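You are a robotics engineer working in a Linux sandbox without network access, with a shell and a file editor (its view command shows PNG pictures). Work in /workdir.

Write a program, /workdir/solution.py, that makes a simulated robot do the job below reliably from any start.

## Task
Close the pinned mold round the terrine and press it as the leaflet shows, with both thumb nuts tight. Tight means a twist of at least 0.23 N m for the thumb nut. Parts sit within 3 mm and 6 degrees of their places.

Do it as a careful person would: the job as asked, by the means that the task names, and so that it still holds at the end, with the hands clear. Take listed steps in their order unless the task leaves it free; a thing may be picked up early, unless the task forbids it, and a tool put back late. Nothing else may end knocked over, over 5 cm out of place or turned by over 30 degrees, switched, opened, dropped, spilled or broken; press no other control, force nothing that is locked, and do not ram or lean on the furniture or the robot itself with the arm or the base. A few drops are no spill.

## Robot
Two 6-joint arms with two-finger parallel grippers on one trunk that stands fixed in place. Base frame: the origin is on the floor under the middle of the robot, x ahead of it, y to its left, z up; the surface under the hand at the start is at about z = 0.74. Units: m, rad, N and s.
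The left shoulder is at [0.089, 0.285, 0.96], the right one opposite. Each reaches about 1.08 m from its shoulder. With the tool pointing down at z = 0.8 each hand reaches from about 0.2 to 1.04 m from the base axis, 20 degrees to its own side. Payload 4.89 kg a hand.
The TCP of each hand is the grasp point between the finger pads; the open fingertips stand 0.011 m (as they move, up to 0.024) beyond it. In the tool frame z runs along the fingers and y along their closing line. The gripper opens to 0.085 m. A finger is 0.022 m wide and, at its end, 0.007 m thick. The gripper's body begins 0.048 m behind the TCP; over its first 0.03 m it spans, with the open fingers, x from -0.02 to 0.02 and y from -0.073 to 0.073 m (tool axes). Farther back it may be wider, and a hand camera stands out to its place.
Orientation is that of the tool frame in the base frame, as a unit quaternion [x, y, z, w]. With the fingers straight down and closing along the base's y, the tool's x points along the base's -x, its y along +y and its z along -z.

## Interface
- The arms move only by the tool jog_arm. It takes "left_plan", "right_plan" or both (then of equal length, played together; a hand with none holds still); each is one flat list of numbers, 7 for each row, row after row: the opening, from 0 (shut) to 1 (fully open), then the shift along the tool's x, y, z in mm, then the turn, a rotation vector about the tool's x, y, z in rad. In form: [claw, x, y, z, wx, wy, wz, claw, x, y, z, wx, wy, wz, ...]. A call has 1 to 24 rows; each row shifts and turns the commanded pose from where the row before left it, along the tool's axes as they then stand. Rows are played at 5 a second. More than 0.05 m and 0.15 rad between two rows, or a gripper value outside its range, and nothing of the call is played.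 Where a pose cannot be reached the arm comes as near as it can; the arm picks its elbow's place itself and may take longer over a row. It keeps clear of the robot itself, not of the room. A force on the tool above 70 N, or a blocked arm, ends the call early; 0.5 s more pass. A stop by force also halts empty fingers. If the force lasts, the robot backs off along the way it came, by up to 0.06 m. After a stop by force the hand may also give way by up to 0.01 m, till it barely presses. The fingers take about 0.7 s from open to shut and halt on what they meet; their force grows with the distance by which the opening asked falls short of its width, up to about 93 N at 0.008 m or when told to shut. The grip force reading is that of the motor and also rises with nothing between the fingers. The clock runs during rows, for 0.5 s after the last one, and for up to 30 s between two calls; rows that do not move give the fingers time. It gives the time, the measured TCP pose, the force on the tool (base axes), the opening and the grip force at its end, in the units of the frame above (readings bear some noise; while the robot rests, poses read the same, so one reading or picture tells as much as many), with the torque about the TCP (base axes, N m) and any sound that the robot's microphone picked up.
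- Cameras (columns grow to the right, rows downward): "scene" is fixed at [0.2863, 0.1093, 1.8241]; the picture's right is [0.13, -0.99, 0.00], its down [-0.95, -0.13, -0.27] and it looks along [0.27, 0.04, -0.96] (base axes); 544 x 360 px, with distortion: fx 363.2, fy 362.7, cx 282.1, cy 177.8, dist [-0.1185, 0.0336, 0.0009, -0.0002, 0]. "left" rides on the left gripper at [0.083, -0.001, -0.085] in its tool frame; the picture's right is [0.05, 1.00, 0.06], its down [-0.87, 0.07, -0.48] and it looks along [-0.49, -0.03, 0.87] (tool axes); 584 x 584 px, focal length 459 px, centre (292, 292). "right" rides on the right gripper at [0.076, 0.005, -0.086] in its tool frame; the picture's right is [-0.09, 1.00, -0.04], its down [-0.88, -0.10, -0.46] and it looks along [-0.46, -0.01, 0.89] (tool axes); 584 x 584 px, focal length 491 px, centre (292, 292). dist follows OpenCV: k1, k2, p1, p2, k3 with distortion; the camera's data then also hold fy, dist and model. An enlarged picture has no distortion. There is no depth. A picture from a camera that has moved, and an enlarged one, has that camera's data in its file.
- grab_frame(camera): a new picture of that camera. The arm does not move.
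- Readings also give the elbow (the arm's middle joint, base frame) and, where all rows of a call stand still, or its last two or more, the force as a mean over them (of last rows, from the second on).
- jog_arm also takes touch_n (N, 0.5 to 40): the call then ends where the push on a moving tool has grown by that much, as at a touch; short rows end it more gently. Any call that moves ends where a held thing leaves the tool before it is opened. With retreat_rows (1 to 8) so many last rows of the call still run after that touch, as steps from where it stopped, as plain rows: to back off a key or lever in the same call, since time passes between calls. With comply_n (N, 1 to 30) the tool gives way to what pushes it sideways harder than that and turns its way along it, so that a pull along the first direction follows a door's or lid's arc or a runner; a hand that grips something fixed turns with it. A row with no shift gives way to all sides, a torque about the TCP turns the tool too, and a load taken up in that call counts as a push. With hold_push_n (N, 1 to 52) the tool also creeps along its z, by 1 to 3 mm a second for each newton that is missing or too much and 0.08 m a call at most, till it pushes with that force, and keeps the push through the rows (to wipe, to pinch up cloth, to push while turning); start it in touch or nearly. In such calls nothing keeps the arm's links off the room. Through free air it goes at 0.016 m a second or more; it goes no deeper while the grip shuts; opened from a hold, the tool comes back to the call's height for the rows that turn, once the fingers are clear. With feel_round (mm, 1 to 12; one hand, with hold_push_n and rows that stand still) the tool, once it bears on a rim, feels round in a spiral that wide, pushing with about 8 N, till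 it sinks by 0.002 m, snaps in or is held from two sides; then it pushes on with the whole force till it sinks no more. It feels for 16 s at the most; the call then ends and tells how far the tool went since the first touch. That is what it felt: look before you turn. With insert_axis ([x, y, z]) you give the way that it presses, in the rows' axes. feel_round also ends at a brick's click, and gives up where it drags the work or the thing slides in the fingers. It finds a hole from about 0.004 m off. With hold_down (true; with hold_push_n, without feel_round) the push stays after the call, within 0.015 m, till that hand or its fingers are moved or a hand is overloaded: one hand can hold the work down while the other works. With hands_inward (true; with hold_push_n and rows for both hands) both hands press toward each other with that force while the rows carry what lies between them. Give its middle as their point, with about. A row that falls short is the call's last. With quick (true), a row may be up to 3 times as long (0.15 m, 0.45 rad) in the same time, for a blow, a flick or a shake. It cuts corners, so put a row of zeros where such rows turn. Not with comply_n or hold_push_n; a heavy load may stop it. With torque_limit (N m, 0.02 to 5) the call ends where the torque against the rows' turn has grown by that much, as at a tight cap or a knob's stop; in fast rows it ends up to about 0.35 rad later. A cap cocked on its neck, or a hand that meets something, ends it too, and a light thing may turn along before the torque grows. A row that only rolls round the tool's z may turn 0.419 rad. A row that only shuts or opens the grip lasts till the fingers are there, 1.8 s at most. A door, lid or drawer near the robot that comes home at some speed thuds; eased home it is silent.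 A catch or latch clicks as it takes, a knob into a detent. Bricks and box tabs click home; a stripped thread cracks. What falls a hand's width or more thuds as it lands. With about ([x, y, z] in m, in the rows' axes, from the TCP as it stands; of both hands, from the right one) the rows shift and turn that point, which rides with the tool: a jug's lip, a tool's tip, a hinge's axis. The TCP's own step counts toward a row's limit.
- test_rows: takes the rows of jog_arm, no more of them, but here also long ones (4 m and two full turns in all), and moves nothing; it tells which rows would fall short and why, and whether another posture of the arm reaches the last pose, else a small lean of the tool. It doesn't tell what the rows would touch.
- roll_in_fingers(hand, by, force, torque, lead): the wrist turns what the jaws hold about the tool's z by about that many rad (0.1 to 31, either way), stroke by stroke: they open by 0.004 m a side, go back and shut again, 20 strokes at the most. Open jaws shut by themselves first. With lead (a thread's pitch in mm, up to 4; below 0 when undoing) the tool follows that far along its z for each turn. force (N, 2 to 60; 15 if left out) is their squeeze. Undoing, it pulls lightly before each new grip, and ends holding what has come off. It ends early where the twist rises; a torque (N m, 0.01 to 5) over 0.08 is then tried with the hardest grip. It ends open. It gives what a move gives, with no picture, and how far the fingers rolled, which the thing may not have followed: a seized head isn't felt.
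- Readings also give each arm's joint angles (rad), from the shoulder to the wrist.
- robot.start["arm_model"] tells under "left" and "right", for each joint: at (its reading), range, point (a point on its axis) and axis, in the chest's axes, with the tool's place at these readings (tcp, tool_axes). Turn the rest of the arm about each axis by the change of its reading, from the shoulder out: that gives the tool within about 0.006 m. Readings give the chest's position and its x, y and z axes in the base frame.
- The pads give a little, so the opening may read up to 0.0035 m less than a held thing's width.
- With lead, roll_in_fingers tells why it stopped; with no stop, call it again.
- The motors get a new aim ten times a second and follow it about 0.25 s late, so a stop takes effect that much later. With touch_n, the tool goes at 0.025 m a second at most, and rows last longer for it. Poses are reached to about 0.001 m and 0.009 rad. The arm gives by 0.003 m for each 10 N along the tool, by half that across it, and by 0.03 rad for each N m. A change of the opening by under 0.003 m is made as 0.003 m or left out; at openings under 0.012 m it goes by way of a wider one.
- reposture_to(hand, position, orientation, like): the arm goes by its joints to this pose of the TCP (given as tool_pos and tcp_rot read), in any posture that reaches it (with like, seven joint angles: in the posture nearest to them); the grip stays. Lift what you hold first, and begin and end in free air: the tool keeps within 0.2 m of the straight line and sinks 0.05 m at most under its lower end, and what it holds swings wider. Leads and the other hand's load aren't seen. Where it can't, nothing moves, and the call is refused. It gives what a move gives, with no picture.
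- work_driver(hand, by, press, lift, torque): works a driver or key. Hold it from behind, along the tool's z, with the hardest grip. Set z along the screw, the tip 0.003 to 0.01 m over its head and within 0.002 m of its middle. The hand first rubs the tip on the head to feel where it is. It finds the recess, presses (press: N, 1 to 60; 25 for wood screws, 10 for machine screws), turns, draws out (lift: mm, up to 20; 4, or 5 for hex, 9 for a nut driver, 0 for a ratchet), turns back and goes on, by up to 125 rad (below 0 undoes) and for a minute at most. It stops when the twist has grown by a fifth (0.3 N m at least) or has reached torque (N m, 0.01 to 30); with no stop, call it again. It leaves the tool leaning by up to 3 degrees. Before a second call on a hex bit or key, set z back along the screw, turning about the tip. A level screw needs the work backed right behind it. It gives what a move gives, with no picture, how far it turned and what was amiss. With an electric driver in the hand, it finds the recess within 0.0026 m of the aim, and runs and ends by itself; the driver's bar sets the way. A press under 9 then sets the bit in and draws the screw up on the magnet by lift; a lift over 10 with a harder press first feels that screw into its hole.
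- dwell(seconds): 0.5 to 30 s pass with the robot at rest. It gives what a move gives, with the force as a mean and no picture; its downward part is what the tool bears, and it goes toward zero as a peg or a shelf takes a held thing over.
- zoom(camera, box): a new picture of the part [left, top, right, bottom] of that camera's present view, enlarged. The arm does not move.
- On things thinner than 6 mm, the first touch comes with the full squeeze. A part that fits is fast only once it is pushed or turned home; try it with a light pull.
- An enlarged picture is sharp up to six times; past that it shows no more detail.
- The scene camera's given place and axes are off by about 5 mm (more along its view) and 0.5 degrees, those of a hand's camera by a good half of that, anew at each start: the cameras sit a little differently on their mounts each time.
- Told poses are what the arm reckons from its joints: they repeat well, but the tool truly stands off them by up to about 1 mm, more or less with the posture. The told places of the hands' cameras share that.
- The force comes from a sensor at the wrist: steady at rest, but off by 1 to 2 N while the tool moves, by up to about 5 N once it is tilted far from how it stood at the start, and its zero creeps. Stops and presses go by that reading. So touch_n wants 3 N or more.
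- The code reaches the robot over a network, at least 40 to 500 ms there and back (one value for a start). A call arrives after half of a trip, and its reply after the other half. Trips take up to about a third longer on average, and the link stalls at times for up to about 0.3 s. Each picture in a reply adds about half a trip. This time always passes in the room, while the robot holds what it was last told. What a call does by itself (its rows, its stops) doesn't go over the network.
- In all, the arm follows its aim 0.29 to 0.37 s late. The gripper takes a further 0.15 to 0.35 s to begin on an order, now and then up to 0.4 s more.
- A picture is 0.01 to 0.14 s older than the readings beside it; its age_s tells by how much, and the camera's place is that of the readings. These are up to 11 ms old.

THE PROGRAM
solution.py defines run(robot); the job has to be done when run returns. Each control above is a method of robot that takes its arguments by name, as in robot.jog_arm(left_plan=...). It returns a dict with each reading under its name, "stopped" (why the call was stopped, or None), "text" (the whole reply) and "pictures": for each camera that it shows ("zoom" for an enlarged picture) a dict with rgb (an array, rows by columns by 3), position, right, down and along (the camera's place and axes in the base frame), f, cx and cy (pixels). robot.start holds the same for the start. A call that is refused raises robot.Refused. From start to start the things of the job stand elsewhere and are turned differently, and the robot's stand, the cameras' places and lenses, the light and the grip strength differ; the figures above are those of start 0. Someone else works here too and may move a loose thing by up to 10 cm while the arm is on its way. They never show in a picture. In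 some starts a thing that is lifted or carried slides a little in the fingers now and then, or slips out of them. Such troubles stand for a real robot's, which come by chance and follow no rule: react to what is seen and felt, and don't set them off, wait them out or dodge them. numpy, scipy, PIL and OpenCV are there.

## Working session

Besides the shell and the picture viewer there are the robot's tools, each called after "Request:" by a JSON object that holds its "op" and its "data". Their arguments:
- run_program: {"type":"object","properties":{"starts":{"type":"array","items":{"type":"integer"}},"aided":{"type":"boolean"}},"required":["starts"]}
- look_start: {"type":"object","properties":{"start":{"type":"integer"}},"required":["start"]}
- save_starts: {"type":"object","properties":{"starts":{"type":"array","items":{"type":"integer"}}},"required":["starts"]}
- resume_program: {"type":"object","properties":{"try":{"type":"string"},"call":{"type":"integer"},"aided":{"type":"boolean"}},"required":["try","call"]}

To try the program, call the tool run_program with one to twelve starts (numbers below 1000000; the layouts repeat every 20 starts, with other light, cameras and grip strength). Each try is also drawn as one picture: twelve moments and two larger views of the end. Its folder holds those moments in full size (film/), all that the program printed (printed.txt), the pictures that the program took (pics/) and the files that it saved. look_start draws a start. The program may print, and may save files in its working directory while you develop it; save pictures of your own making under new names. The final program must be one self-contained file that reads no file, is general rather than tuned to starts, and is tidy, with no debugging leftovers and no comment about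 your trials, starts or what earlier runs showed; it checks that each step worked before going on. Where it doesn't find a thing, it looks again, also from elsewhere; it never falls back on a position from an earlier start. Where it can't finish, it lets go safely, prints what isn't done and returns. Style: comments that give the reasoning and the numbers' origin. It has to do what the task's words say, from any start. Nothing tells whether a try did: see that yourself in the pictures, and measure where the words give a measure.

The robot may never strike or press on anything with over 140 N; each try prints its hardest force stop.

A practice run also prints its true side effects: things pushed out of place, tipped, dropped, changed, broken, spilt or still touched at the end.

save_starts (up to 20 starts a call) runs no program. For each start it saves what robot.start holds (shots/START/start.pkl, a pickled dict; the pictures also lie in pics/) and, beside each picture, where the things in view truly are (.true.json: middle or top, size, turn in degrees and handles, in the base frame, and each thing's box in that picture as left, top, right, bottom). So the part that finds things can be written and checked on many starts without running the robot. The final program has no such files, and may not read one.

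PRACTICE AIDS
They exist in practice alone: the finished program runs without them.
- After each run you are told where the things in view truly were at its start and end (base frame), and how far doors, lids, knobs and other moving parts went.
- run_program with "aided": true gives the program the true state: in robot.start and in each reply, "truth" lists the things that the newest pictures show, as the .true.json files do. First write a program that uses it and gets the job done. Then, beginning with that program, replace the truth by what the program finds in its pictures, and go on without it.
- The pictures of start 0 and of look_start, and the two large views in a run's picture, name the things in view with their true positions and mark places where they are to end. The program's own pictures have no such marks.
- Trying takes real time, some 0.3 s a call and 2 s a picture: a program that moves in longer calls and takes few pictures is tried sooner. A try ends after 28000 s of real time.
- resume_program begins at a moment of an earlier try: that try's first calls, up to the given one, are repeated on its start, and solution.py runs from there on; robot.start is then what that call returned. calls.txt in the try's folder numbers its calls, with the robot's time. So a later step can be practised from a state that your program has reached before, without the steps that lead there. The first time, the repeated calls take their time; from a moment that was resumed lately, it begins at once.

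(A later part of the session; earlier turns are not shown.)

```bash
cd /workdir && ls src tools exp && wc -l src/*.py && cat tools/build.sh && cat tools/ed.py
```

```text
exp:
dev.py
drop.py
drop2.py
drop_all.py
e1.py
e2.py
e3.py
e4.py
e5.py
lib0.py
nut1.py
old_solution_013.txt
sv.py

src:
a_head.py
b_geom.py
c_parts.py
d_vision.py
e_chart.py
f_hand.py
g_bench.py
h_job.py

tools:
build.sh
cal1.py
cal2.py
cal3.py
cal4.py
cal5.py
cases.py
ed.py
fp.py
ins.py
lg.sh
meas.py
meas1.py
meas2.py
mont.py
mosaic.py
near.py
off.py
p1.py
p2.py
p3.py
pl.py
reach.py
rp.py
s1.py
s2.py
s3.py
s4.py
slides.py
sm.py
t1.py
t2.py
t3.py
topview.py
truth.py
tt.py
tune.py
   11 src/a_head.py
  149 src/b_geom.py
  190 src/c_parts.py
  263 src/d_vision.py
   85 src/e_chart.py
  166 src/f_hand.py
  309 src/g_bench.py
  442 src/h_job.py
 1615 total
#!/bin/bash
# build.sh [overlay files...]
cd /workdir && cat src/*.py "$@" > solution.py && python3 -m py_compile solution.py && wc -l solution.py
def sub(p,old,new):
    s=open(p).read(); assert s.count(old)==1,(p,old,s.count(old)); open(p,'w').write(s.replace(old,new))
def between(p,a,b,new):
    s=open(p).read(); i=s.index(a); j=s.index(b,i) if b else len(s); open(p,'w').write(s[:i]+new+s[j:])
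A,GE,P,V,C,H,G,J=['/workdir/src/'+n+'.py' for n in 'a_head b_geom c_parts d_vision e_chart f_hand g_bench h_job'.split()]
D='/workdir/exp/dev.py'
```

```bash
cd /workdir && cat src/a*.py src/b*.py src/c*.py
```

```text
"""Closes the pinned mold round the terrine and presses it, in the leaflet's order."""

import collections
import functools
import itertools

import cv2
import numpy as np
from scipy.spatial import KDTree
from scipy.spatial.transform import Rotation


# ---------------------------------------------------------------------------
# Poses: 4 x 4 matrices, with all lengths in millimetres
# ---------------------------------------------------------------------------

def shift(x=0.0, y=0.0, z=0.0):
    pose = np.eye(4)
    pose[:3, 3] = x, y, z
    return pose


def turn(x=0.0, y=0.0, z=0.0):
    """The turn by a rotation vector."""
    pose = np.eye(4)
    pose[:3, :3] = cv2.Rodrigues(np.array([x, y, z], float))[0]
    return pose


def inverse(pose):
    return np.linalg.inv(pose)


def apply(pose, points):
    return np.asarray(points, float) @ pose[:3, :3].T + pose[:3, 3]


def rotvec(pose):
    return Rotation.from_matrix(pose[:3, :3]).as_rotvec()


def yaw_of(pose):
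    return np.arctan2(pose[1, 0], pose[0, 0])


def tilt_of(pose):
    return np.arccos(np.clip(pose[2, 2], -1, 1))


def wrap(angle, period=2 * np.pi):
    return (angle + period / 2) % period - period / 2


def norm(vectors):
    return np.linalg.norm(vectors, axis=-1)


def unit(vectors):
    return vectors / np.maximum(norm(vectors), 1e-9)[..., None]


def apart(first, second):
    """How far two poses differ, 100 mm from their origins."""
    return norm(apply(first - second, 100 * np.eye(3))).max()


def way_out(tool, height):
    """The shift that lifts the fingers by a height in their pads' plane, or straight up if that plane is nearly level."""
    closing = tool[:3, 1] * (abs(tool[2, 1]) < 0.75)
    return shift(*height * ([0, 0, 1] - closing[2] * closing) / (1 - closing[2] ** 2))


def stroke(start, end, step):
    """Evenly spread points of a straight edge, each with the edge's direction."""
    count = max(2, int(norm(end - start) / step + 0.37))
    points = start + np.outer((np.arange(count) + 0.5) / count, end - start)
    return points, np.tile(unit(end - start), (count, 1))


class Box:
    """A box between two corners, its edges rounded by a radius."""

    def __init__(self, low, high, radius=0.0, creases=True):
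        self.low, self.high = np.minimum(low, high).astype(float), np.maximum(low, high).astype(float)
        self.radius, self.creases = radius, creases
        self.slack = 0.15 + 0.35 * radius

    def edges(self, eye, step):
        """The edges that face an eye. A rounded edge shows where the line of sight grazes it."""
        inner = np.array([self.low + self.radius, self.high - self.radius])
        for axis, side_a, side_b in itertools.product(range(3), (0, 1), (0, 1)):
            a, b = (axis + 1) % 3, (axis + 2) % 3
            ends, outward = inner.copy(), np.zeros(3)
            ends[:, a], ends[:, b] = inner[side_a, a], inner[side_b, b]
            outward[[a, b]] = 2 * side_a - 1, 2 * side_b - 1
            faces_seen = int(np.sum(((eye - ends[0]) * outward)[[a, b]] > self.radius))
            if faces_seen == 1:
                graze = unit(np.cross(eye - ends[0], ends[1] - ends[0]))
                yield stroke(*(ends + self.radius * graze * np.sign(graze @ outward)), step)
            elif faces_seen == 2 and self.creases:
                yield stroke(*(ends + self.radius * unit(outward)), step)

    def hides(self, points, rays, grow):
        """Which rays, each from its point to the eye, pass through the solid."""
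        rays = np.where(np.abs(rays) < 1e-9, 1e-9, rays)
        first, second = (self.low - grow - points) / rays, (self.high + grow - points) / rays
        return np.maximum(np.minimum(first, second).max(1), 0) < np.maximum(first, second).min(1)

    def corners(self):
        return np.array(list(itertools.product(*zip(self.low, self.high))))


class Tube:
    """An upright cylinder, with the radii of the bores that show on its ends."""

    def __init__(self, x, y, girth, bottom, top, bores=(), radius=0.0, lobes=0.0):
        self.middle, self.girth, self.bottom, self.top = np.array([x, y], float), girth, bottom, top
        self.bores, self.radius, self.lobes = bores, radius, lobes
        self.slack = 0.15 + 0.35 * radius + lobes * girth
        self.low, self.high = np.append(self.middle - girth, bottom), np.append(self.middle + girth, top)

    def ring(self, girth, z, step):
        count = max(12, int(2 * np.pi * girth / step * 1.5 + 0.37))
        angle = np.arange(count) * 2 * np.pi / count
        outward = np.stack([np.cos(angle), np.sin(angle), 0 * angle], 1)
        points = np.append(self.middle, z) + outward * (girth * (1 + self.lobes * np.cos(6 * angle)))[:, None]
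        return points, unit(np.roll(points, -1, 0) - np.roll(points, 1, 0)), outward

    def edges(self, eye, step):
        for z, up in ((self.top, 1), (self.bottom, -1)):
            end_seen = (eye[2] - z) * up > 0
            points, along, outward = self.ring(self.girth - self.radius, z - up * self.radius, step)
            side_seen = np.sum((eye - points) * outward, 1) > 0
            keep = side_seen != end_seen if self.radius else side_seen | end_seen
            graze = unit(np.cross(eye - points, along))
            graze *= np.sign(np.sum(graze * (outward + [0, 0, up]), 1))[:, None]
            if end_seen or self.top > self.bottom:
                yield (points + self.radius * graze)[keep], along[keep]
            for bore in self.bores if end_seen else ():
                yield self.ring(bore, z, step)[:2]
        if self.top > self.bottom:
            across = unit(np.cross(eye - np.append(self.middle, 0), [0, 0, 1]))
            rim = self.ring(self.girth, 0, 1.0)[0]
            for foot in rim[[np.argmin(rim @ across), np.argmax(rim @ across)]]:
                yield stroke(foot + [0, 0, self.bottom + self.radius], foot + [0, 0, self.top - self.radius], step)

    def hides(self, points, rays, grow):
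        rays = np.where(np.abs(rays) < 1e-9, 1e-9, rays)
        off, flat = points[:, :2] - self.middle, rays[:, :2]
        square = np.sum(flat * flat, 1)
        nearest = -np.sum(off * flat, 1) / square
        chord = nearest ** 2 - (np.sum(off * off, 1) - (self.girth + grow) ** 2) / square
        half = np.sqrt(np.maximum(chord, 0))
        ends = (np.array([[self.bottom - grow], [self.top + grow]]) - points[:, 2]) / rays[:, 2]
        enter = np.maximum(np.maximum(nearest - half, ends.min(0)), 0)
        return (enter < np.minimum(nearest + half, ends.max(0))) & (self.top > self.bottom)

    def corners(self):
        return np.vstack([self.ring(self.girth, z, 8.0)[0] for z in (self.bottom, self.top)])


# ---------------------------------------------------------------------------
# The parts of the press and the gripper, as boxes and cylinders
# ---------------------------------------------------------------------------

SIDES = (1, -1)
DOWN = turn(y=np.pi)

# The proportions were measured in close-ups, on a base 290 mm long. All parts grow
# and shrink with the base, so its measured length gives every other size.
PLATE_TOP, PAD_TOP, WALL_HEIGHT, TERRINE_HEIGHT = 10.0, 16.0, 62.0, 48.0
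HOLE_X, HOLE_Y, POST_X, SHOULDER, STUD_TOP = 96.5, 34.0, 127.0, 102.0, 142.0
PIN_SHAFT, PIN_HEAD, BAR_HEIGHT, SPACER_HEIGHT, NUT_HEIGHT = 68.0, 18.0, 12.0, 12.0, 17.0
RACK_TOP, RACK_FLOOR, RACK_HOLES = 35.0, 6.0, (-60.0, -20.0, 20.0, 60.0)

# The leaflet's steps, in its order: each part with its seats in the base's frame.
ENDS = (np.eye(4), turn(z=np.pi))
SEATS = {
    "terrine": [shift(z=PAD_TOP)],
    "long wall": [end @ shift(0, HOLE_Y, PLATE_TOP) for end in ENDS],
    "short wall": [end @ shift(HOLE_X, 0, PLATE_TOP) for end in ENDS],
    "pin": [end @ shift(HOLE_X, side * HOLE_Y, PLATE_TOP + WALL_HEIGHT - PIN_SHAFT) for side in SIDES for end in ENDS],
    "plate": [shift(z=PAD_TOP + TERRINE_HEIGHT)],
    "bar": [shift(z=SHOULDER)],
    "spacer": [end @ shift(POST_X, 0, SHOULDER + BAR_HEIGHT) for end in ENDS],
    "nut": [end @ shift(POST_X, 0, SHOULDER + BAR_HEIGHT + SPACER_HEIGHT) for end in ENDS],
}

# How often a part looks the same in one full turn (0: it is round).
SYMMETRY = {"base": 2, "terrine": 2, "long wall": 2, "short wall": 1, "pin": 0, "plate": 2, "bar": 2,
            "spacer": 0, "nut": 6, "rack": 2}

# How parts come to lie on the table: a pin on its head and its tip, a nut on two of its lobes,
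# the plate on its edge and its rib.
UPRIGHT, ON_SIDE, ON_FRONT, ON_BACK = np.eye(4), turn(x=np.pi / 2), turn(y=np.pi / 2), turn(y=-np.pi / 2)
FALLEN = {"long wall": [ON_SIDE], "short wall": [ON_FRONT, ON_BACK, DOWN], "pin": [turn(y=np.arccos(4.4 / PIN_SHAFT))],
          "plate": [turn(x=np.arctan2(30, -23))], "bar": [ON_SIDE], "spacer": [ON_FRONT],
          "nut": [ON_FRONT @ turn(z=np.pi / 6), DOWN]}


def slants(kind):
    """How a part may lie on or against other things, in steps that a fit can bridge."""
    steps = np.radians(np.arange(0, 181, 15))
    if kind == "short wall":
        return [turn(x, y) @ rest for rest in (UPRIGHT, ON_FRONT, ON_BACK) for x in (0, -0.26, 0.26) for y in (0, -0.26, 0.26)]
    if SYMMETRY[kind] == 2:
        return [turn(y=pitch) @ turn(x=roll) for roll in steps[:10] for pitch in (0, -0.1, 0.1)]
    return [turn(y=tilt) @ turn(z=np.pi / 6 * (kind == "nut")) for tilt in steps]


def make_shapes(size):
    """Each part stands on z = 0, its length along x. A short wall has its knuckles on the y axis."""

    def box(x0, x1, y0, y1, z0, z1, radius=0.3, creases=True):
        return Box(size * np.array([x0, y0, z0]), size * np.array([x1, y1, z1]), size * radius, creases)

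    def tube(x, y, girth, z0, z1, bores=(), radius=0.0, lobes=0.0):
        return Tube(*size * np.array([x, y, girth, z0, z1]), size * np.array(bores), size * radius, lobes)

    base = [box(-145, 145, -55, 55, 0, 9.6, 0), box(-84.5, 84.5, -31.5, 31.5, 8, PAD_TOP, 0.6)]
    long_wall = [box(-88.9, 88.9, -1.8, 1.8, 0, WALL_HEIGHT, 0)]
    short_wall = [box(-11.1, -7.5, -31.3, 31.3, 0, WALL_HEIGHT), box(-8.5, 6.3, -20, 20, 0, 3)]
    bar = [box(-145, 145, -12, 12, 0, BAR_HEIGHT, 1.2)]
    for side in SIDES:
        base += [box(-60, 60, 37 * side, 40.4 * side, 8, 13.5, 0),
                 box(104.5 * side, 108.3 * side, -45, 45, 8, 13.5, 0),
                 tube(POST_X * side, 0, 7.9, PLATE_TOP, SHOULDER),
                 tube(POST_X * side, 0, 3.9, SHOULDER - 3, STUD_TOP, radius=1.2)]
        base += [tube(HOLE_X * side, HOLE_Y * other, 3.2, PLATE_TOP, PLATE_TOP) for other in SIDES]
        long_wall += [tube(HOLE_X * side, 0, 7, 0, 30.5, [4.2])]
        short_wall += [tube(0, HOLE_Y * side, 7, 31, WALL_HEIGHT, [4.2]),
                       box(-8.5, 1.7, 25 * side, 28.5 * side, 31, WALL_HEIGHT)]
        bar += [tube(POST_X * side, 0, 4.4, BAR_HEIGHT, BAR_HEIGHT)]
    return {
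        "base": base, "long wall": long_wall, "short wall": short_wall, "bar": bar,
        "terrine": [box(-82.5, 82.5, -29, 29, 0, TERRINE_HEIGHT, 6, False)],
        "plate": [box(-84, 84, -31, 31, 0, 8, 0.8), box(-55, 55, -8, 8, 6, 38, 1.5)],
        "pin": [tube(0, 0, 2.5, 0, PIN_SHAFT + 2, radius=0.8),
                tube(0, 0, 6.9, PIN_SHAFT - 0.5, PIN_SHAFT + PIN_HEAD, radius=1.6)],
        "spacer": [tube(0, 0, 11, 0, SPACER_HEIGHT, [4.6])],
        "nut": [tube(0, 0, 16, 6, NUT_HEIGHT, [4.5], lobes=0.055), tube(0, 0, 8.5, 0, 8)],
        "rack": [box(-80, 80, -22, 22, 0, RACK_TOP)],
    }


def fingertip(opening):
    """How far the fingertips stand beyond the TCP: they swing on 57.5 mm links, from 11 to 24 mm."""
    return np.sqrt(57.5 ** 2 - (opening / 2 - 5.7) ** 2) - 33.1


class Pad(Box):
    """A finger's pad, 22 x 37.5 mm with 5 mm corners at its tip: 1.5 mm of dark rubber on 5.1 mm of grey metal."""

    def __init__(self, opening, side):
        self.tip = fingertip(opening)
        self.layers = side * (opening / 2 + np.array([0, 1.5, 6.6]))
        super().__init__((-11, self.layers[0], self.tip - 37.5), (11, side * (opening / 2 + 7), self.tip))
        self.slack = 3.0

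    def edges(self, eye, step):
        """The edges that the hand's own camera sees."""
        (face, seam, back), tip = self.layers, self.tip
        graze = np.array([6, 0, tip - 5]) + 5 * unit(np.array([tip - 5 - eye[2], 0, eye[0] - 6]))
        for ends in ([(-11, face, tip - 37.4), (-11, face, tip - 5)], [(-6, face, tip), (6, face, tip)],
                     [(11, seam, tip - 37.4), (11, seam, tip - 5)], [(11, back, tip - 37.4), (11, back, tip - 5)],
                     [(11, seam, tip - 37.4), (11, back, tip - 37.4)], [graze + (0, face, 0), graze + (0, back, 0)]):
            yield stroke(*np.array(ends), step)


def hand_shapes(opening, camera):
    """The gripper in its tool frame, from the pads up to the wrist, as its side views show it."""
    tip, half = fingertip(opening), opening / 2
    shapes = [Pad(opening, side) for side in SIDES]
    for side in SIDES:
        shapes += [Box((-8, side * (half + 2), tip - 45), (8, side * (half + 14), tip - 6)),
                   Box((-19.5, side * min(half + 1, max(half - 12, 7)), -70), (19.5, side * (half + 14), tip - 38))]
        for share in np.linspace(0, 1, 5):
            out = (1 - share) * (half + 33) + share * (63 + opening / 8.5)
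            low = (1 - share) * (tip - 42) - share * 60
            shapes.append(Box((-13.5, side * half, -100), (13.5, side * out, low)))
    return shapes + [Box((-20, -43, -105), (20, 43, -48)), Box((-56, -18, -122), (-30, 18, -79)),
                     Tube(0, 0, 40, -200, -100), Tube(0, 0, 60, -300, -190),
                     Box(camera + [-18, -16, -32], camera + [24, 16, 5])]


class Body:
    """A thing in the room. Its pose may be a function, to follow what a fit is still working out."""

    def __init__(self, kind, shapes, pose):
        self.kind, self.shapes, self.pose = kind, shapes, pose

    def now(self):
        return self.pose() if callable(self.pose) else self.pose

    def at(self, pose):
        return Body(self.kind, self.shapes, pose)

    def corners(self):
        return np.vstack([shape.corners() for shape in self.shapes])

    def edges(self, eye, step):
        """The edge points in sight from an eye, in the body's frame, and the edges' directions there."""
        eye = apply(inverse(self.now()), eye)
        pieces = [piece for shape in self.shapes for piece in shape.edges(eye, step)]
        points, along = (np.vstack(column) for column in zip(*pieces))
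        hidden = np.zeros(len(points), bool)
        for shape in self.shapes:
            hidden |= shape.hides(points, eye - points, -shape.slack)
        return points[~hidden], along[~hidden]

    def middle(self):
        corners = self.corners()
        return apply(self.now(), (corners.min(0) + corners.max(0)) / 2)

    def resting(self, rest):
        """The body turned as given, and set on z = 0 with its middle over the origin."""
        return self.at(shift(*-self.at(rest).middle()[:2], -apply(rest, self.corners())[:, 2].min()) @ rest)

    def tops(self):
        """Points on all edges that show from straight above, in the room's frame."""
        return apply(self.now(), self.edges(self.middle() + [0, 0, 5000], 3)[0])

    def rims(self, step):
        """The edges of the body's upper faces, which show from anywhere above, and their directions, in the room's frame."""
        pose, eye = self.now(), self.middle() + [0, 0, 1e5]
        points, along = self.edges(eye, step)
        points, along = apply(pose, points), along @ pose[:3, :3].T
        keep = ~self.hides(points + [0, 0, 7.5], eye, 0.3) & (np.abs(along[:, 2]) < 0.7)
        points, along = points[keep], along[keep]
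        if self.kind == "terrine":
            # Its rounded rims are faint, but the streaks of the rashers across its top are not.
            streaks = np.vstack([points * [0.95, share, 1] for share in (0.3, 0.8)])
            points, along = np.vstack([points, streaks]), np.vstack([along, 0 * streaks + [0, 1, 0]])
        return points, along

    def hides(self, points, eye, grow):
        back = inverse(self.now())
        points, eye = apply(back, points), apply(back, eye)
        hidden = np.zeros(len(points), bool)
        for shape in self.shapes:
            hidden |= shape.hides(points, eye - points, grow)
        return hidden

    def lands_on(self, points, gap, start=(0, 0, 1000)):
        """Which points the body passes within a gap of, if it comes down to its pose from that far off."""
        return self.hides(points - [0, 0, 0.9 * gap], points - start, gap)

    def covers(self, points, grow):
        """Which points lie in or under the body."""
        return self.hides(points, points + [0, 0, 1000], grow)
```

```bash
cd /workdir && cat src/d*.py src/e*.py
```

```text
# ---------------------------------------------------------------------------
# Seeing: the parts' edges are laid over the pictures and moved until they match
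# ---------------------------------------------------------------------------

# A change of log colour per pixel that counts as half an edge; wood grain stays well below it.
EDGE = 0.045
# Red against green tells meat from wood, and from a yellow board too.
MEAT = np.array([[2.5, -2.0, -0.5]])
# Below the first match an outline has only found the chance edges of other things; the second leaves no doubt.
FOUND, SURE = 0.4, 0.55


def camera_pose(picture):
    pose = shift(*1000 * np.asarray(picture["position"]))
    axes = np.array([picture["right"], picture["down"], picture["along"]]).T
    pose[:3, :3] = Rotation.from_matrix(axes).as_matrix()
    return pose


def pick_pixels(image, pixels, way=cv2.INTER_LINEAR):
    return cv2.remap(image, pixels.astype(np.float32), None, way)


def slopes_of(tone):
    return [cv2.Sobel(tone, -1, *order, scale=1 / 8) for order in ((1, 0), (0, 1))]


def edges_of(slopes):
    """Edges in two channels: their strength (0 to 1) times the cosine and the sine of twice their normal's angle."""
    sideways, downward = slopes
    cosine, sine = (cv2.transform(part, np.ones((1, 3))) for part in (sideways ** 2 - downward ** 2, 2 * sideways * downward))
    return cv2.merge([cosine, sine]) / (cv2.magnitude(cosine, sine) + EDGE ** 2)[..., None]


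class View:
    """A hand camera's picture, with the pose and the opening that the hand had."""

    def __init__(self, picture, hand):
        self.hand, self.opening = hand, hand.opening
        self.tool = camera_pose(picture) @ inverse(hand.told_mount)
        self.rgb = np.ascontiguousarray(picture["rgb"], np.uint8)
        self.size = np.array(self.rgb.shape[1::-1])
        # The told centre counts from the picture's corner, OpenCV from the first pixel's middle.
        self.focal, self.centre = picture["f"], np.array([picture["cx"], picture["cy"]]) - 0.5
        # The logarithm makes edges independent of the exposure; the offset tames the grain in the dark.
        self.tones = np.float32(np.log(np.arange(256) + 0.2 * np.median(self.rgb) + 8))
        self.error = Unknown(np.eye(4), 0)

    def tone(self, blur=0):
        return cv2.GaussianBlur(cv2.LUT(self.rgb, self.tones), (0, 0), np.hypot(0.8, blur))

    def slopes(self):
        return slopes_of(self.tone())

    def now(self):
        return self.tool @ self.hand.mount() @ self.error()

    def project(self, points):
        seen = apply(inverse(self.now()), points)
        return seen[..., :2] / np.maximum(seen[..., 2:], 1) * self.focal + self.centre

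    def inside(self, pixels, border=3):
        return np.all((pixels > border) & (pixels < self.size - 1 - border), -1)

    def fingers(self):
        """What of its own hand can get in the camera's way."""
        return Body("hand", hand_shapes(self.opening, np.zeros(3))[:-3], self.tool)

    def pads(self):
        """Known things close to the lens, which fix the camera's place on the hand."""
        return Body("pads", [Pad(self.opening, side) for side in SIDES], lambda: self.now() @ inverse(self.hand.mount()))

    def meat_slopes(self, middle):
        """Slopes that show only where the colour of meat ends, going outward from a point. Streaks of fat are closed over."""
        streak = int(5 * self.focal / norm(middle - self.now()[:3, 3])) | 1
        redness = cv2.transform(self.tone(1), MEAT)
        redness = cv2.morphologyEx(redness, cv2.MORPH_CLOSE, cv2.getStructuringElement(cv2.MORPH_ELLIPSE, (streak, streak)))
        sideways, downward = slopes_of(redness)
        column, row = self.project(middle)
        fades = sideways * (np.arange(self.size[0]) - column) + downward * (np.arange(self.size[1]) - row)[:, None] < 0
        return [cv2.merge([slope * fades] * 3) for slope in (sideways, downward)]

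    def flattened(self, plane, cell, size):
        """The picture laid onto a plane's grid, and a mask of the cells that it truly shows."""
        corners = np.float32([[0, 0], [1, 0], [1, 1], [0, 1]]) * self.size
        eye = inverse(plane) @ self.now()
        rays = np.column_stack([(corners - self.centre) / self.focal, np.ones(4)]) @ eye[:3, :3].T
        cells = (eye[:2, 3] - rays[:, :2] / rays[:, 2:] * eye[2, 3]) / cell
        warp = cv2.getPerspectiveTransform(np.float32(corners), np.float32(cells))
        clear = np.ones(self.size[::-1], np.uint8)
        for shape in self.fingers().shapes:
            points = apply(self.tool, shape.corners())
            cv2.fillConvexPoly(clear, cv2.convexHull(np.int32(self.project(points))), 0)
        clear = cv2.erode(clear, np.ones((13, 13)), borderValue=0)
        tone = self.tone(0.4 * cell * self.focal / abs(eye[2, 3]))
        return (cv2.warpPerspective(tone, warp, size, borderMode=cv2.BORDER_REPLICATE),
                cv2.warpPerspective(clear, warp, size, flags=cv2.INTER_NEAREST))


class Unknown:
    """A pose known to within a spread: three shifts, three turns and a growth, about a pivot frame."""

    def __init__(self, pose, spread, pivot=None):
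        pivot = np.eye(4) if pivot is None else pivot
        self.before, self.after = pose @ pivot, inverse(pivot)
        self.spread, self.offset = np.zeros(7), np.zeros(7)
        self.spread[:np.size(spread)] = spread

    def __call__(self):
        change = shift(*self.offset[:3]) @ turn(*self.offset[3:6])
        change[:3, :3] *= 1 + self.offset[6]
        return self.before @ change @ self.after


class Outline:
    """The edge points of one body that one view should show."""

    def __init__(self, view, body, others):
        self.view, self.body = view, body
        eye, pose = view.now()[:3, 3], body.now()
        # A point about every sixth pixel: closer ones would share their noise.
        points, along = body.edges(eye, np.clip(6 * norm(eye - pose[:3, 3]) / view.focal, 1.5, 4))
        world = apply(pose, points)
        keep = view.inside(view.project(world))
        others = [other for other in others if other is not body and other.pose is not view.tool]
        for other in others + ([] if body.kind == "pads" else [view.fingers()]):
            if keep.any():
                keep[keep] = ~other.hides(world[keep], eye, 1.5 if other.kind == "hand" else -0.2)
        self.points, self.along = points[keep], along[keep]
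        self.slopes = view.slopes
        if body.kind == "terrine" and keep.any():
            self.slopes = view.meat_slopes(apply(pose, body.corners().mean(0)))

    def pixels(self):
        return self.view.project(apply(self.body.now(), self.points))

    def normals(self):
        along = unit(self.view.project(apply(self.body.now(), self.points + 0.1 * self.along)) - self.pixels())
        return along[:, ::-1] * [-1, 1]

    def motion(self, unknown, index):
        """How the points move in the picture with one of an unknown's seven numbers."""
        before = self.pixels()
        unknown.offset[index] += 1e-5
        after = self.pixels()
        unknown.offset[index] -= 1e-5
        return (after - before) / 1e-5

    def nearest_edges(self, reach):
        """For each point, the way along its normal to the likeliest edge, and that edge's strength."""
        normals = self.normals()
        ways = np.linspace(-1, 1, 41) * (2 * reach + 1)
        line = self.pixels()[:, None] + normals[:, None] * ways[:, None]
        sideways, downward = (pick_pixels(slope, line, cv2.INTER_CUBIC) for slope in self.slopes)
        across = norm(sideways * normals[:, None, :1] + downward * normals[:, None, 1:]) ** 2
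        along = norm(sideways * normals[:, None, 1:] - downward * normals[:, None, :1]) ** 2
        strength = np.zeros_like(across)
        peaks = (across[:, 1:-1] >= across[:, 2:]) & (across[:, 1:-1] > across[:, :-2])
        strength[:, 1:-1] = peaks * (across / (across + 2 * along + EDGE ** 2))[:, 1:-1]
        best = np.argmax(strength * np.exp(-0.5 * (ways / reach) ** 2), 1)
        return ways[best], strength[np.arange(len(best)), best]

    def features(self):
        """The pixels with their edges' directions, of which 10 degrees count as much as a pixel."""
        way = 3 * (self.normals() @ [1, 1j]) ** 2
        return np.column_stack([self.pixels(), way.real, way.imag])

    def leave_out(self, known):
        """Drops the points on edges that a tree of known features already accounts for."""
        distances, nearest = known.query(self.features())
        aside = np.sum((known.data[nearest, :2] - self.pixels()) * self.normals(), 1)
        keep = (distances > 4) | (np.abs(aside) > 1.5)
        self.points, self.along = self.points[keep], self.along[keep]

    def support(self):
        ways, strength = self.nearest_edges(1.0)
        return strength * np.exp(-0.5 * (ways / 1.2) ** 2)


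def outlines(views, bodies, others=()):
    found = [Outline(view, body, [*bodies, *others]) for view in views for body in bodies]
    return [line for line in found if len(line.points) >= 8]


def match(lines):
    """The share of the outlines that lies on edges of the pictures.

    A long part that is off along its length still lies on its long edges, so the others count as much as they do.
    """
    if not lines:
        return 0.0
    support = np.concatenate([line.support() for line in lines])
    lengthwise = np.concatenate([np.abs(line.along[:, 0]) > 0.999 for line in lines])
    shares = [(support[group].sum() + 5 * support.mean()) / (group.sum() + 5) for group in (lengthwise, ~lengthwise)]
    return float(np.sqrt(np.prod(shares)))


def scan(lines, unknown, ranges):
    """Tries a grid of offsets and keeps the best, so that a fit does not settle on a neighbouring edge."""
    motions = [np.stack([line.motion(unknown, index) for index in ranges], -1) for line in lines]
    moved = [(line, motion) for line, motion in zip(lines, motions) if np.abs(motion).max() > 1e-3]
    if not moved:
        return
    speed = np.percentile(np.vstack([np.linalg.norm(motion, axis=1) for _, motion in moved]), 80, axis=0)
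    most = {1: 60, 2: 40, 3: 11}[len(ranges)]
    axes = [np.linspace(-far, far, 2 * int(np.clip(far * fast / 1.5, 1, most)) + 1)
            for far, fast in zip(ranges.values(), speed)]
    grid = np.stack(np.meshgrid(*axes), -1).reshape(-1, len(ranges)).astype(np.float32)
    total = np.zeros(len(grid))
    thin = max(1, sum(len(line.points) for line, _ in moved) // 300)
    for line, motion in moved:
        pixels = line.pixels()[::thin].astype(np.float32) + np.tensordot(grid, motion[::thin].astype(np.float32), (1, 2))
        edges = pick_pixels(edges_of(line.slopes), pixels)
        wanted = (line.normals()[::thin] @ [1, 1j]) ** 2
        total += np.maximum(edges[..., 0] * wanted.real + edges[..., 1] * wanted.imag, 0).sum(1)
    # Of two equally good offsets the smaller one wins.
    total *= 1 - 0.03 * np.mean((grid / list(ranges.values())) ** 2, 1)
    unknown.offset[list(ranges)] += grid[np.argmax(total)]


def fit(lines, unknowns, reaches=(3, 2, 1.5, 1, 1, 0.8)):
    """Robust least squares on the edges' distances, each unknown held to its spread."""
    free = [(unknown, index) for unknown in unknowns for index in np.flatnonzero(unknown.spread)]
    stiffness = np.array([unknown.spread[index] ** -2.0 for unknown, index in free])
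    moves = [np.stack([np.sum(line.motion(*number) * line.normals(), 1) for number in free], 1) for line in lines]
    for reach in reaches:
        system = np.diag(stiffness)
        pull = -stiffness * [unknown.offset[index] for unknown, index in free]
        for line, move in zip(lines, moves):
            ways, strength = line.nearest_edges(reach)
            # Points of one edge share their errors, hence less than a full weight each.
            weights = 0.5 * strength / (1 + (ways / reach) ** 2) ** 2
            system += move.T @ (move * weights[:, None])
            pull += move.T @ (weights * ways)
        for (unknown, index), change in zip(free, np.linalg.solve(system, pull)):
            unknown.offset[index] += change


def search(views, bodies, others, unknowns, scans, jumps=()):
    """Fits the first body and its unknown after each of ever wider scans, keeps the best fit and gives its match.

    While no fit is beyond doubt, it starts over after the next jump. Scans and jumps name the unknown's numbers by index.
    """
    starts, results = [unknown.offset for unknown in unknowns], []
    for jump in [{}, *jumps]:
        for rank, ranges in enumerate(scans):
            for unknown, start in zip(unknowns, starts):
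                unknown.offset = start.copy()
            unknowns[0].offset[list(jump)] += list(jump.values())
            scan(outlines(views, bodies[:1], bodies[1:] + others), unknowns[0], ranges)
            lines = outlines(views, bodies, others)
            fit(lines, unknowns)
            # A wider scan has more chance edges to pick from, so it has to do clearly better.
            score = match([line for line in lines if line.body is bodies[0]]) - 0.025 * rank
            results.append((score, [unknown.offset for unknown in unknowns]))
        score, offsets = max(results, key=lambda result: result[0])
        if score > SURE:
            break
    for unknown, offset in zip(unknowns, offsets):
        unknown.offset = offset
    return score


# ---------------------------------------------------------------------------
# Searching the table
# ---------------------------------------------------------------------------

class Chart:
    """Pictures laid onto level planes. The edges that lie in a plane fall together from all views."""

    WAYS = 12

    def __init__(self, views, middle, half, cell, known=()):
        self.views, self.low, self.cell = views, np.subtract(middle, half), cell
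        self.size = tuple(int(2 * side / cell) for side in np.broadcast_to(half, 2))
        self.solids = [apply(body.now(), shape.corners()) for body in known for shape in body.shapes]
        self.layers = {}

    def layer(self, z):
        """For each direction, how strong an edge (in percent) lies within a cell of each place, at every second cell."""
        if z not in self.layers:
            # Half a blank view is counted in, so that an edge which only one view shows weighs less.
            total, count = np.zeros((*self.size[::-1], 2), np.float32), np.float32(0.5)
            for view in self.views:
                tone, seen = view.flattened(shift(*self.low, z), self.cell, self.size)
                cv2.accumulate(edges_of(slopes_of(tone)), total, seen)
                count = count + seen
            # Edges on, in or under a known body are left out.
            for corners in self.solids:
                if corners[:, 2].max() > z - 3:
                    hull = cv2.convexHull(np.int32((corners[:, :2] - self.low) / self.cell + 0.5))
                    cv2.polylines(cv2.fillConvexPoly(total, hull, 0), [hull], True, 0, 3)
            angles = 2 * np.pi * np.arange(self.WAYS) / self.WAYS
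            along = [-cv2.transform(total, np.array([[np.cos(angle), np.sin(angle)]])) / count for angle in angles]
            self.layers[z] = [np.uint8(100 * cv2.dilate(np.maximum(edges, 0), None)[::2, ::2]) for edges in along]
        return self.layers[z]

    def marks(self, z):
        """The places of the clear edges in a plane."""
        return self.low + 2 * self.cell * np.argwhere(np.max(self.layer(z), 0) > 58)[:, ::-1]

    def candidates(self, body, table, count, others=()):
        """The poses, best first, in which most of a resting body's rims lie on edges, away from the other bodies."""
        radius = norm(body.rims(10)[0][:, :2]).max()
        points, along = body.rims(max(radius / 12, 3))
        pad = int(radius / self.cell / 2) + 2
        heights = 4 * np.round((table + points[:, 2]) / 4)
        layers = {z: [np.pad(edges, pad) for edges in self.layer(z)] for z in set(heights)}
        rows, columns = self.layer(heights[0])[0].shape
        best, yaws = np.zeros((rows, columns), np.uint16), np.zeros((rows, columns))
        symmetry = 1 if tilt_of(body.pose) else SYMMETRY[body.kind] or 100
        for yaw in np.arange(0, 2 * np.pi / symmetry, 2 * self.cell / radius):
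            cells = pad + np.round(apply(turn(z=yaw), points)[:, :2] / self.cell / 2).astype(int)
            ways = np.round((np.arctan2(along[:, 1], along[:, 0]) + yaw) / np.pi * self.WAYS).astype(int)
            votes = np.zeros_like(best)
            for (column, row), z, way in zip(cells, heights, ways % self.WAYS):
                votes += layers[z][way][row:row + rows, column:column + columns]
            yaws[votes > best] = yaw
            best = np.maximum(best, votes)
        for other in others:
            cells = (apply(other.pose, other.corners())[:, :2] - self.low) / (2 * self.cell)
            cv2.fillConvexPoly(best, cv2.convexHull(np.int32(cells)), 0)
        found = []
        for _ in range(count):
            _, votes, _, cell = cv2.minMaxLoc(best)
            pose = shift(*(self.low + 2 * self.cell * np.array(cell)), table) @ turn(z=yaws[cell[::-1]]) @ body.pose
            found.append((votes / len(points) / 100, pose))
            cv2.circle(best, cell, int(6 / self.cell), 0, -1)
        return found


def relief(first, second, table):
    """Points on whatever stands on the table, from two pictures taken side by side at one height."""
    eyes = first.now()[:3, 3], second.now()[:3, 3]
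    between = eyes[1] - eyes[0]
    plane = shift(*eyes[0][:2], table) @ turn(z=np.arctan2(between[1], between[0])) @ shift(-500, -420)
    (left, seen), (right, also_seen) = (view.flattened(plane, 1.0, (940, 840)) for view in (first, second))
    # On the table's plane a point shifts by more the higher it is; the floor shifts the other way.
    matcher = cv2.StereoSGBM_create(-40, 144, 5, 200, 1600, 1, 0, 15, 150, 1)
    images = [np.uint8(np.clip(128 + 90 * (tone - tone[seen & also_seen > 0].mean(0)), 0, 255)) for tone in (left, right)]
    parallax = matcher.compute(*images) / 16
    rows, columns = np.nonzero((parallax > 2) & (seen > 0) & (norm(slopes_of(left)[0]) > EDGE / 2))
    keep = also_seen[rows, columns - np.int32(parallax[rows, columns])] > 0
    rows, columns = rows[keep], columns[keep]
    share = (parallax / (parallax + norm(between) + 1e-9))[rows, columns, None]
    return (1 - share) * apply(plane, np.stack([columns, rows, 0 * rows], 1)) + share * eyes[0]
```

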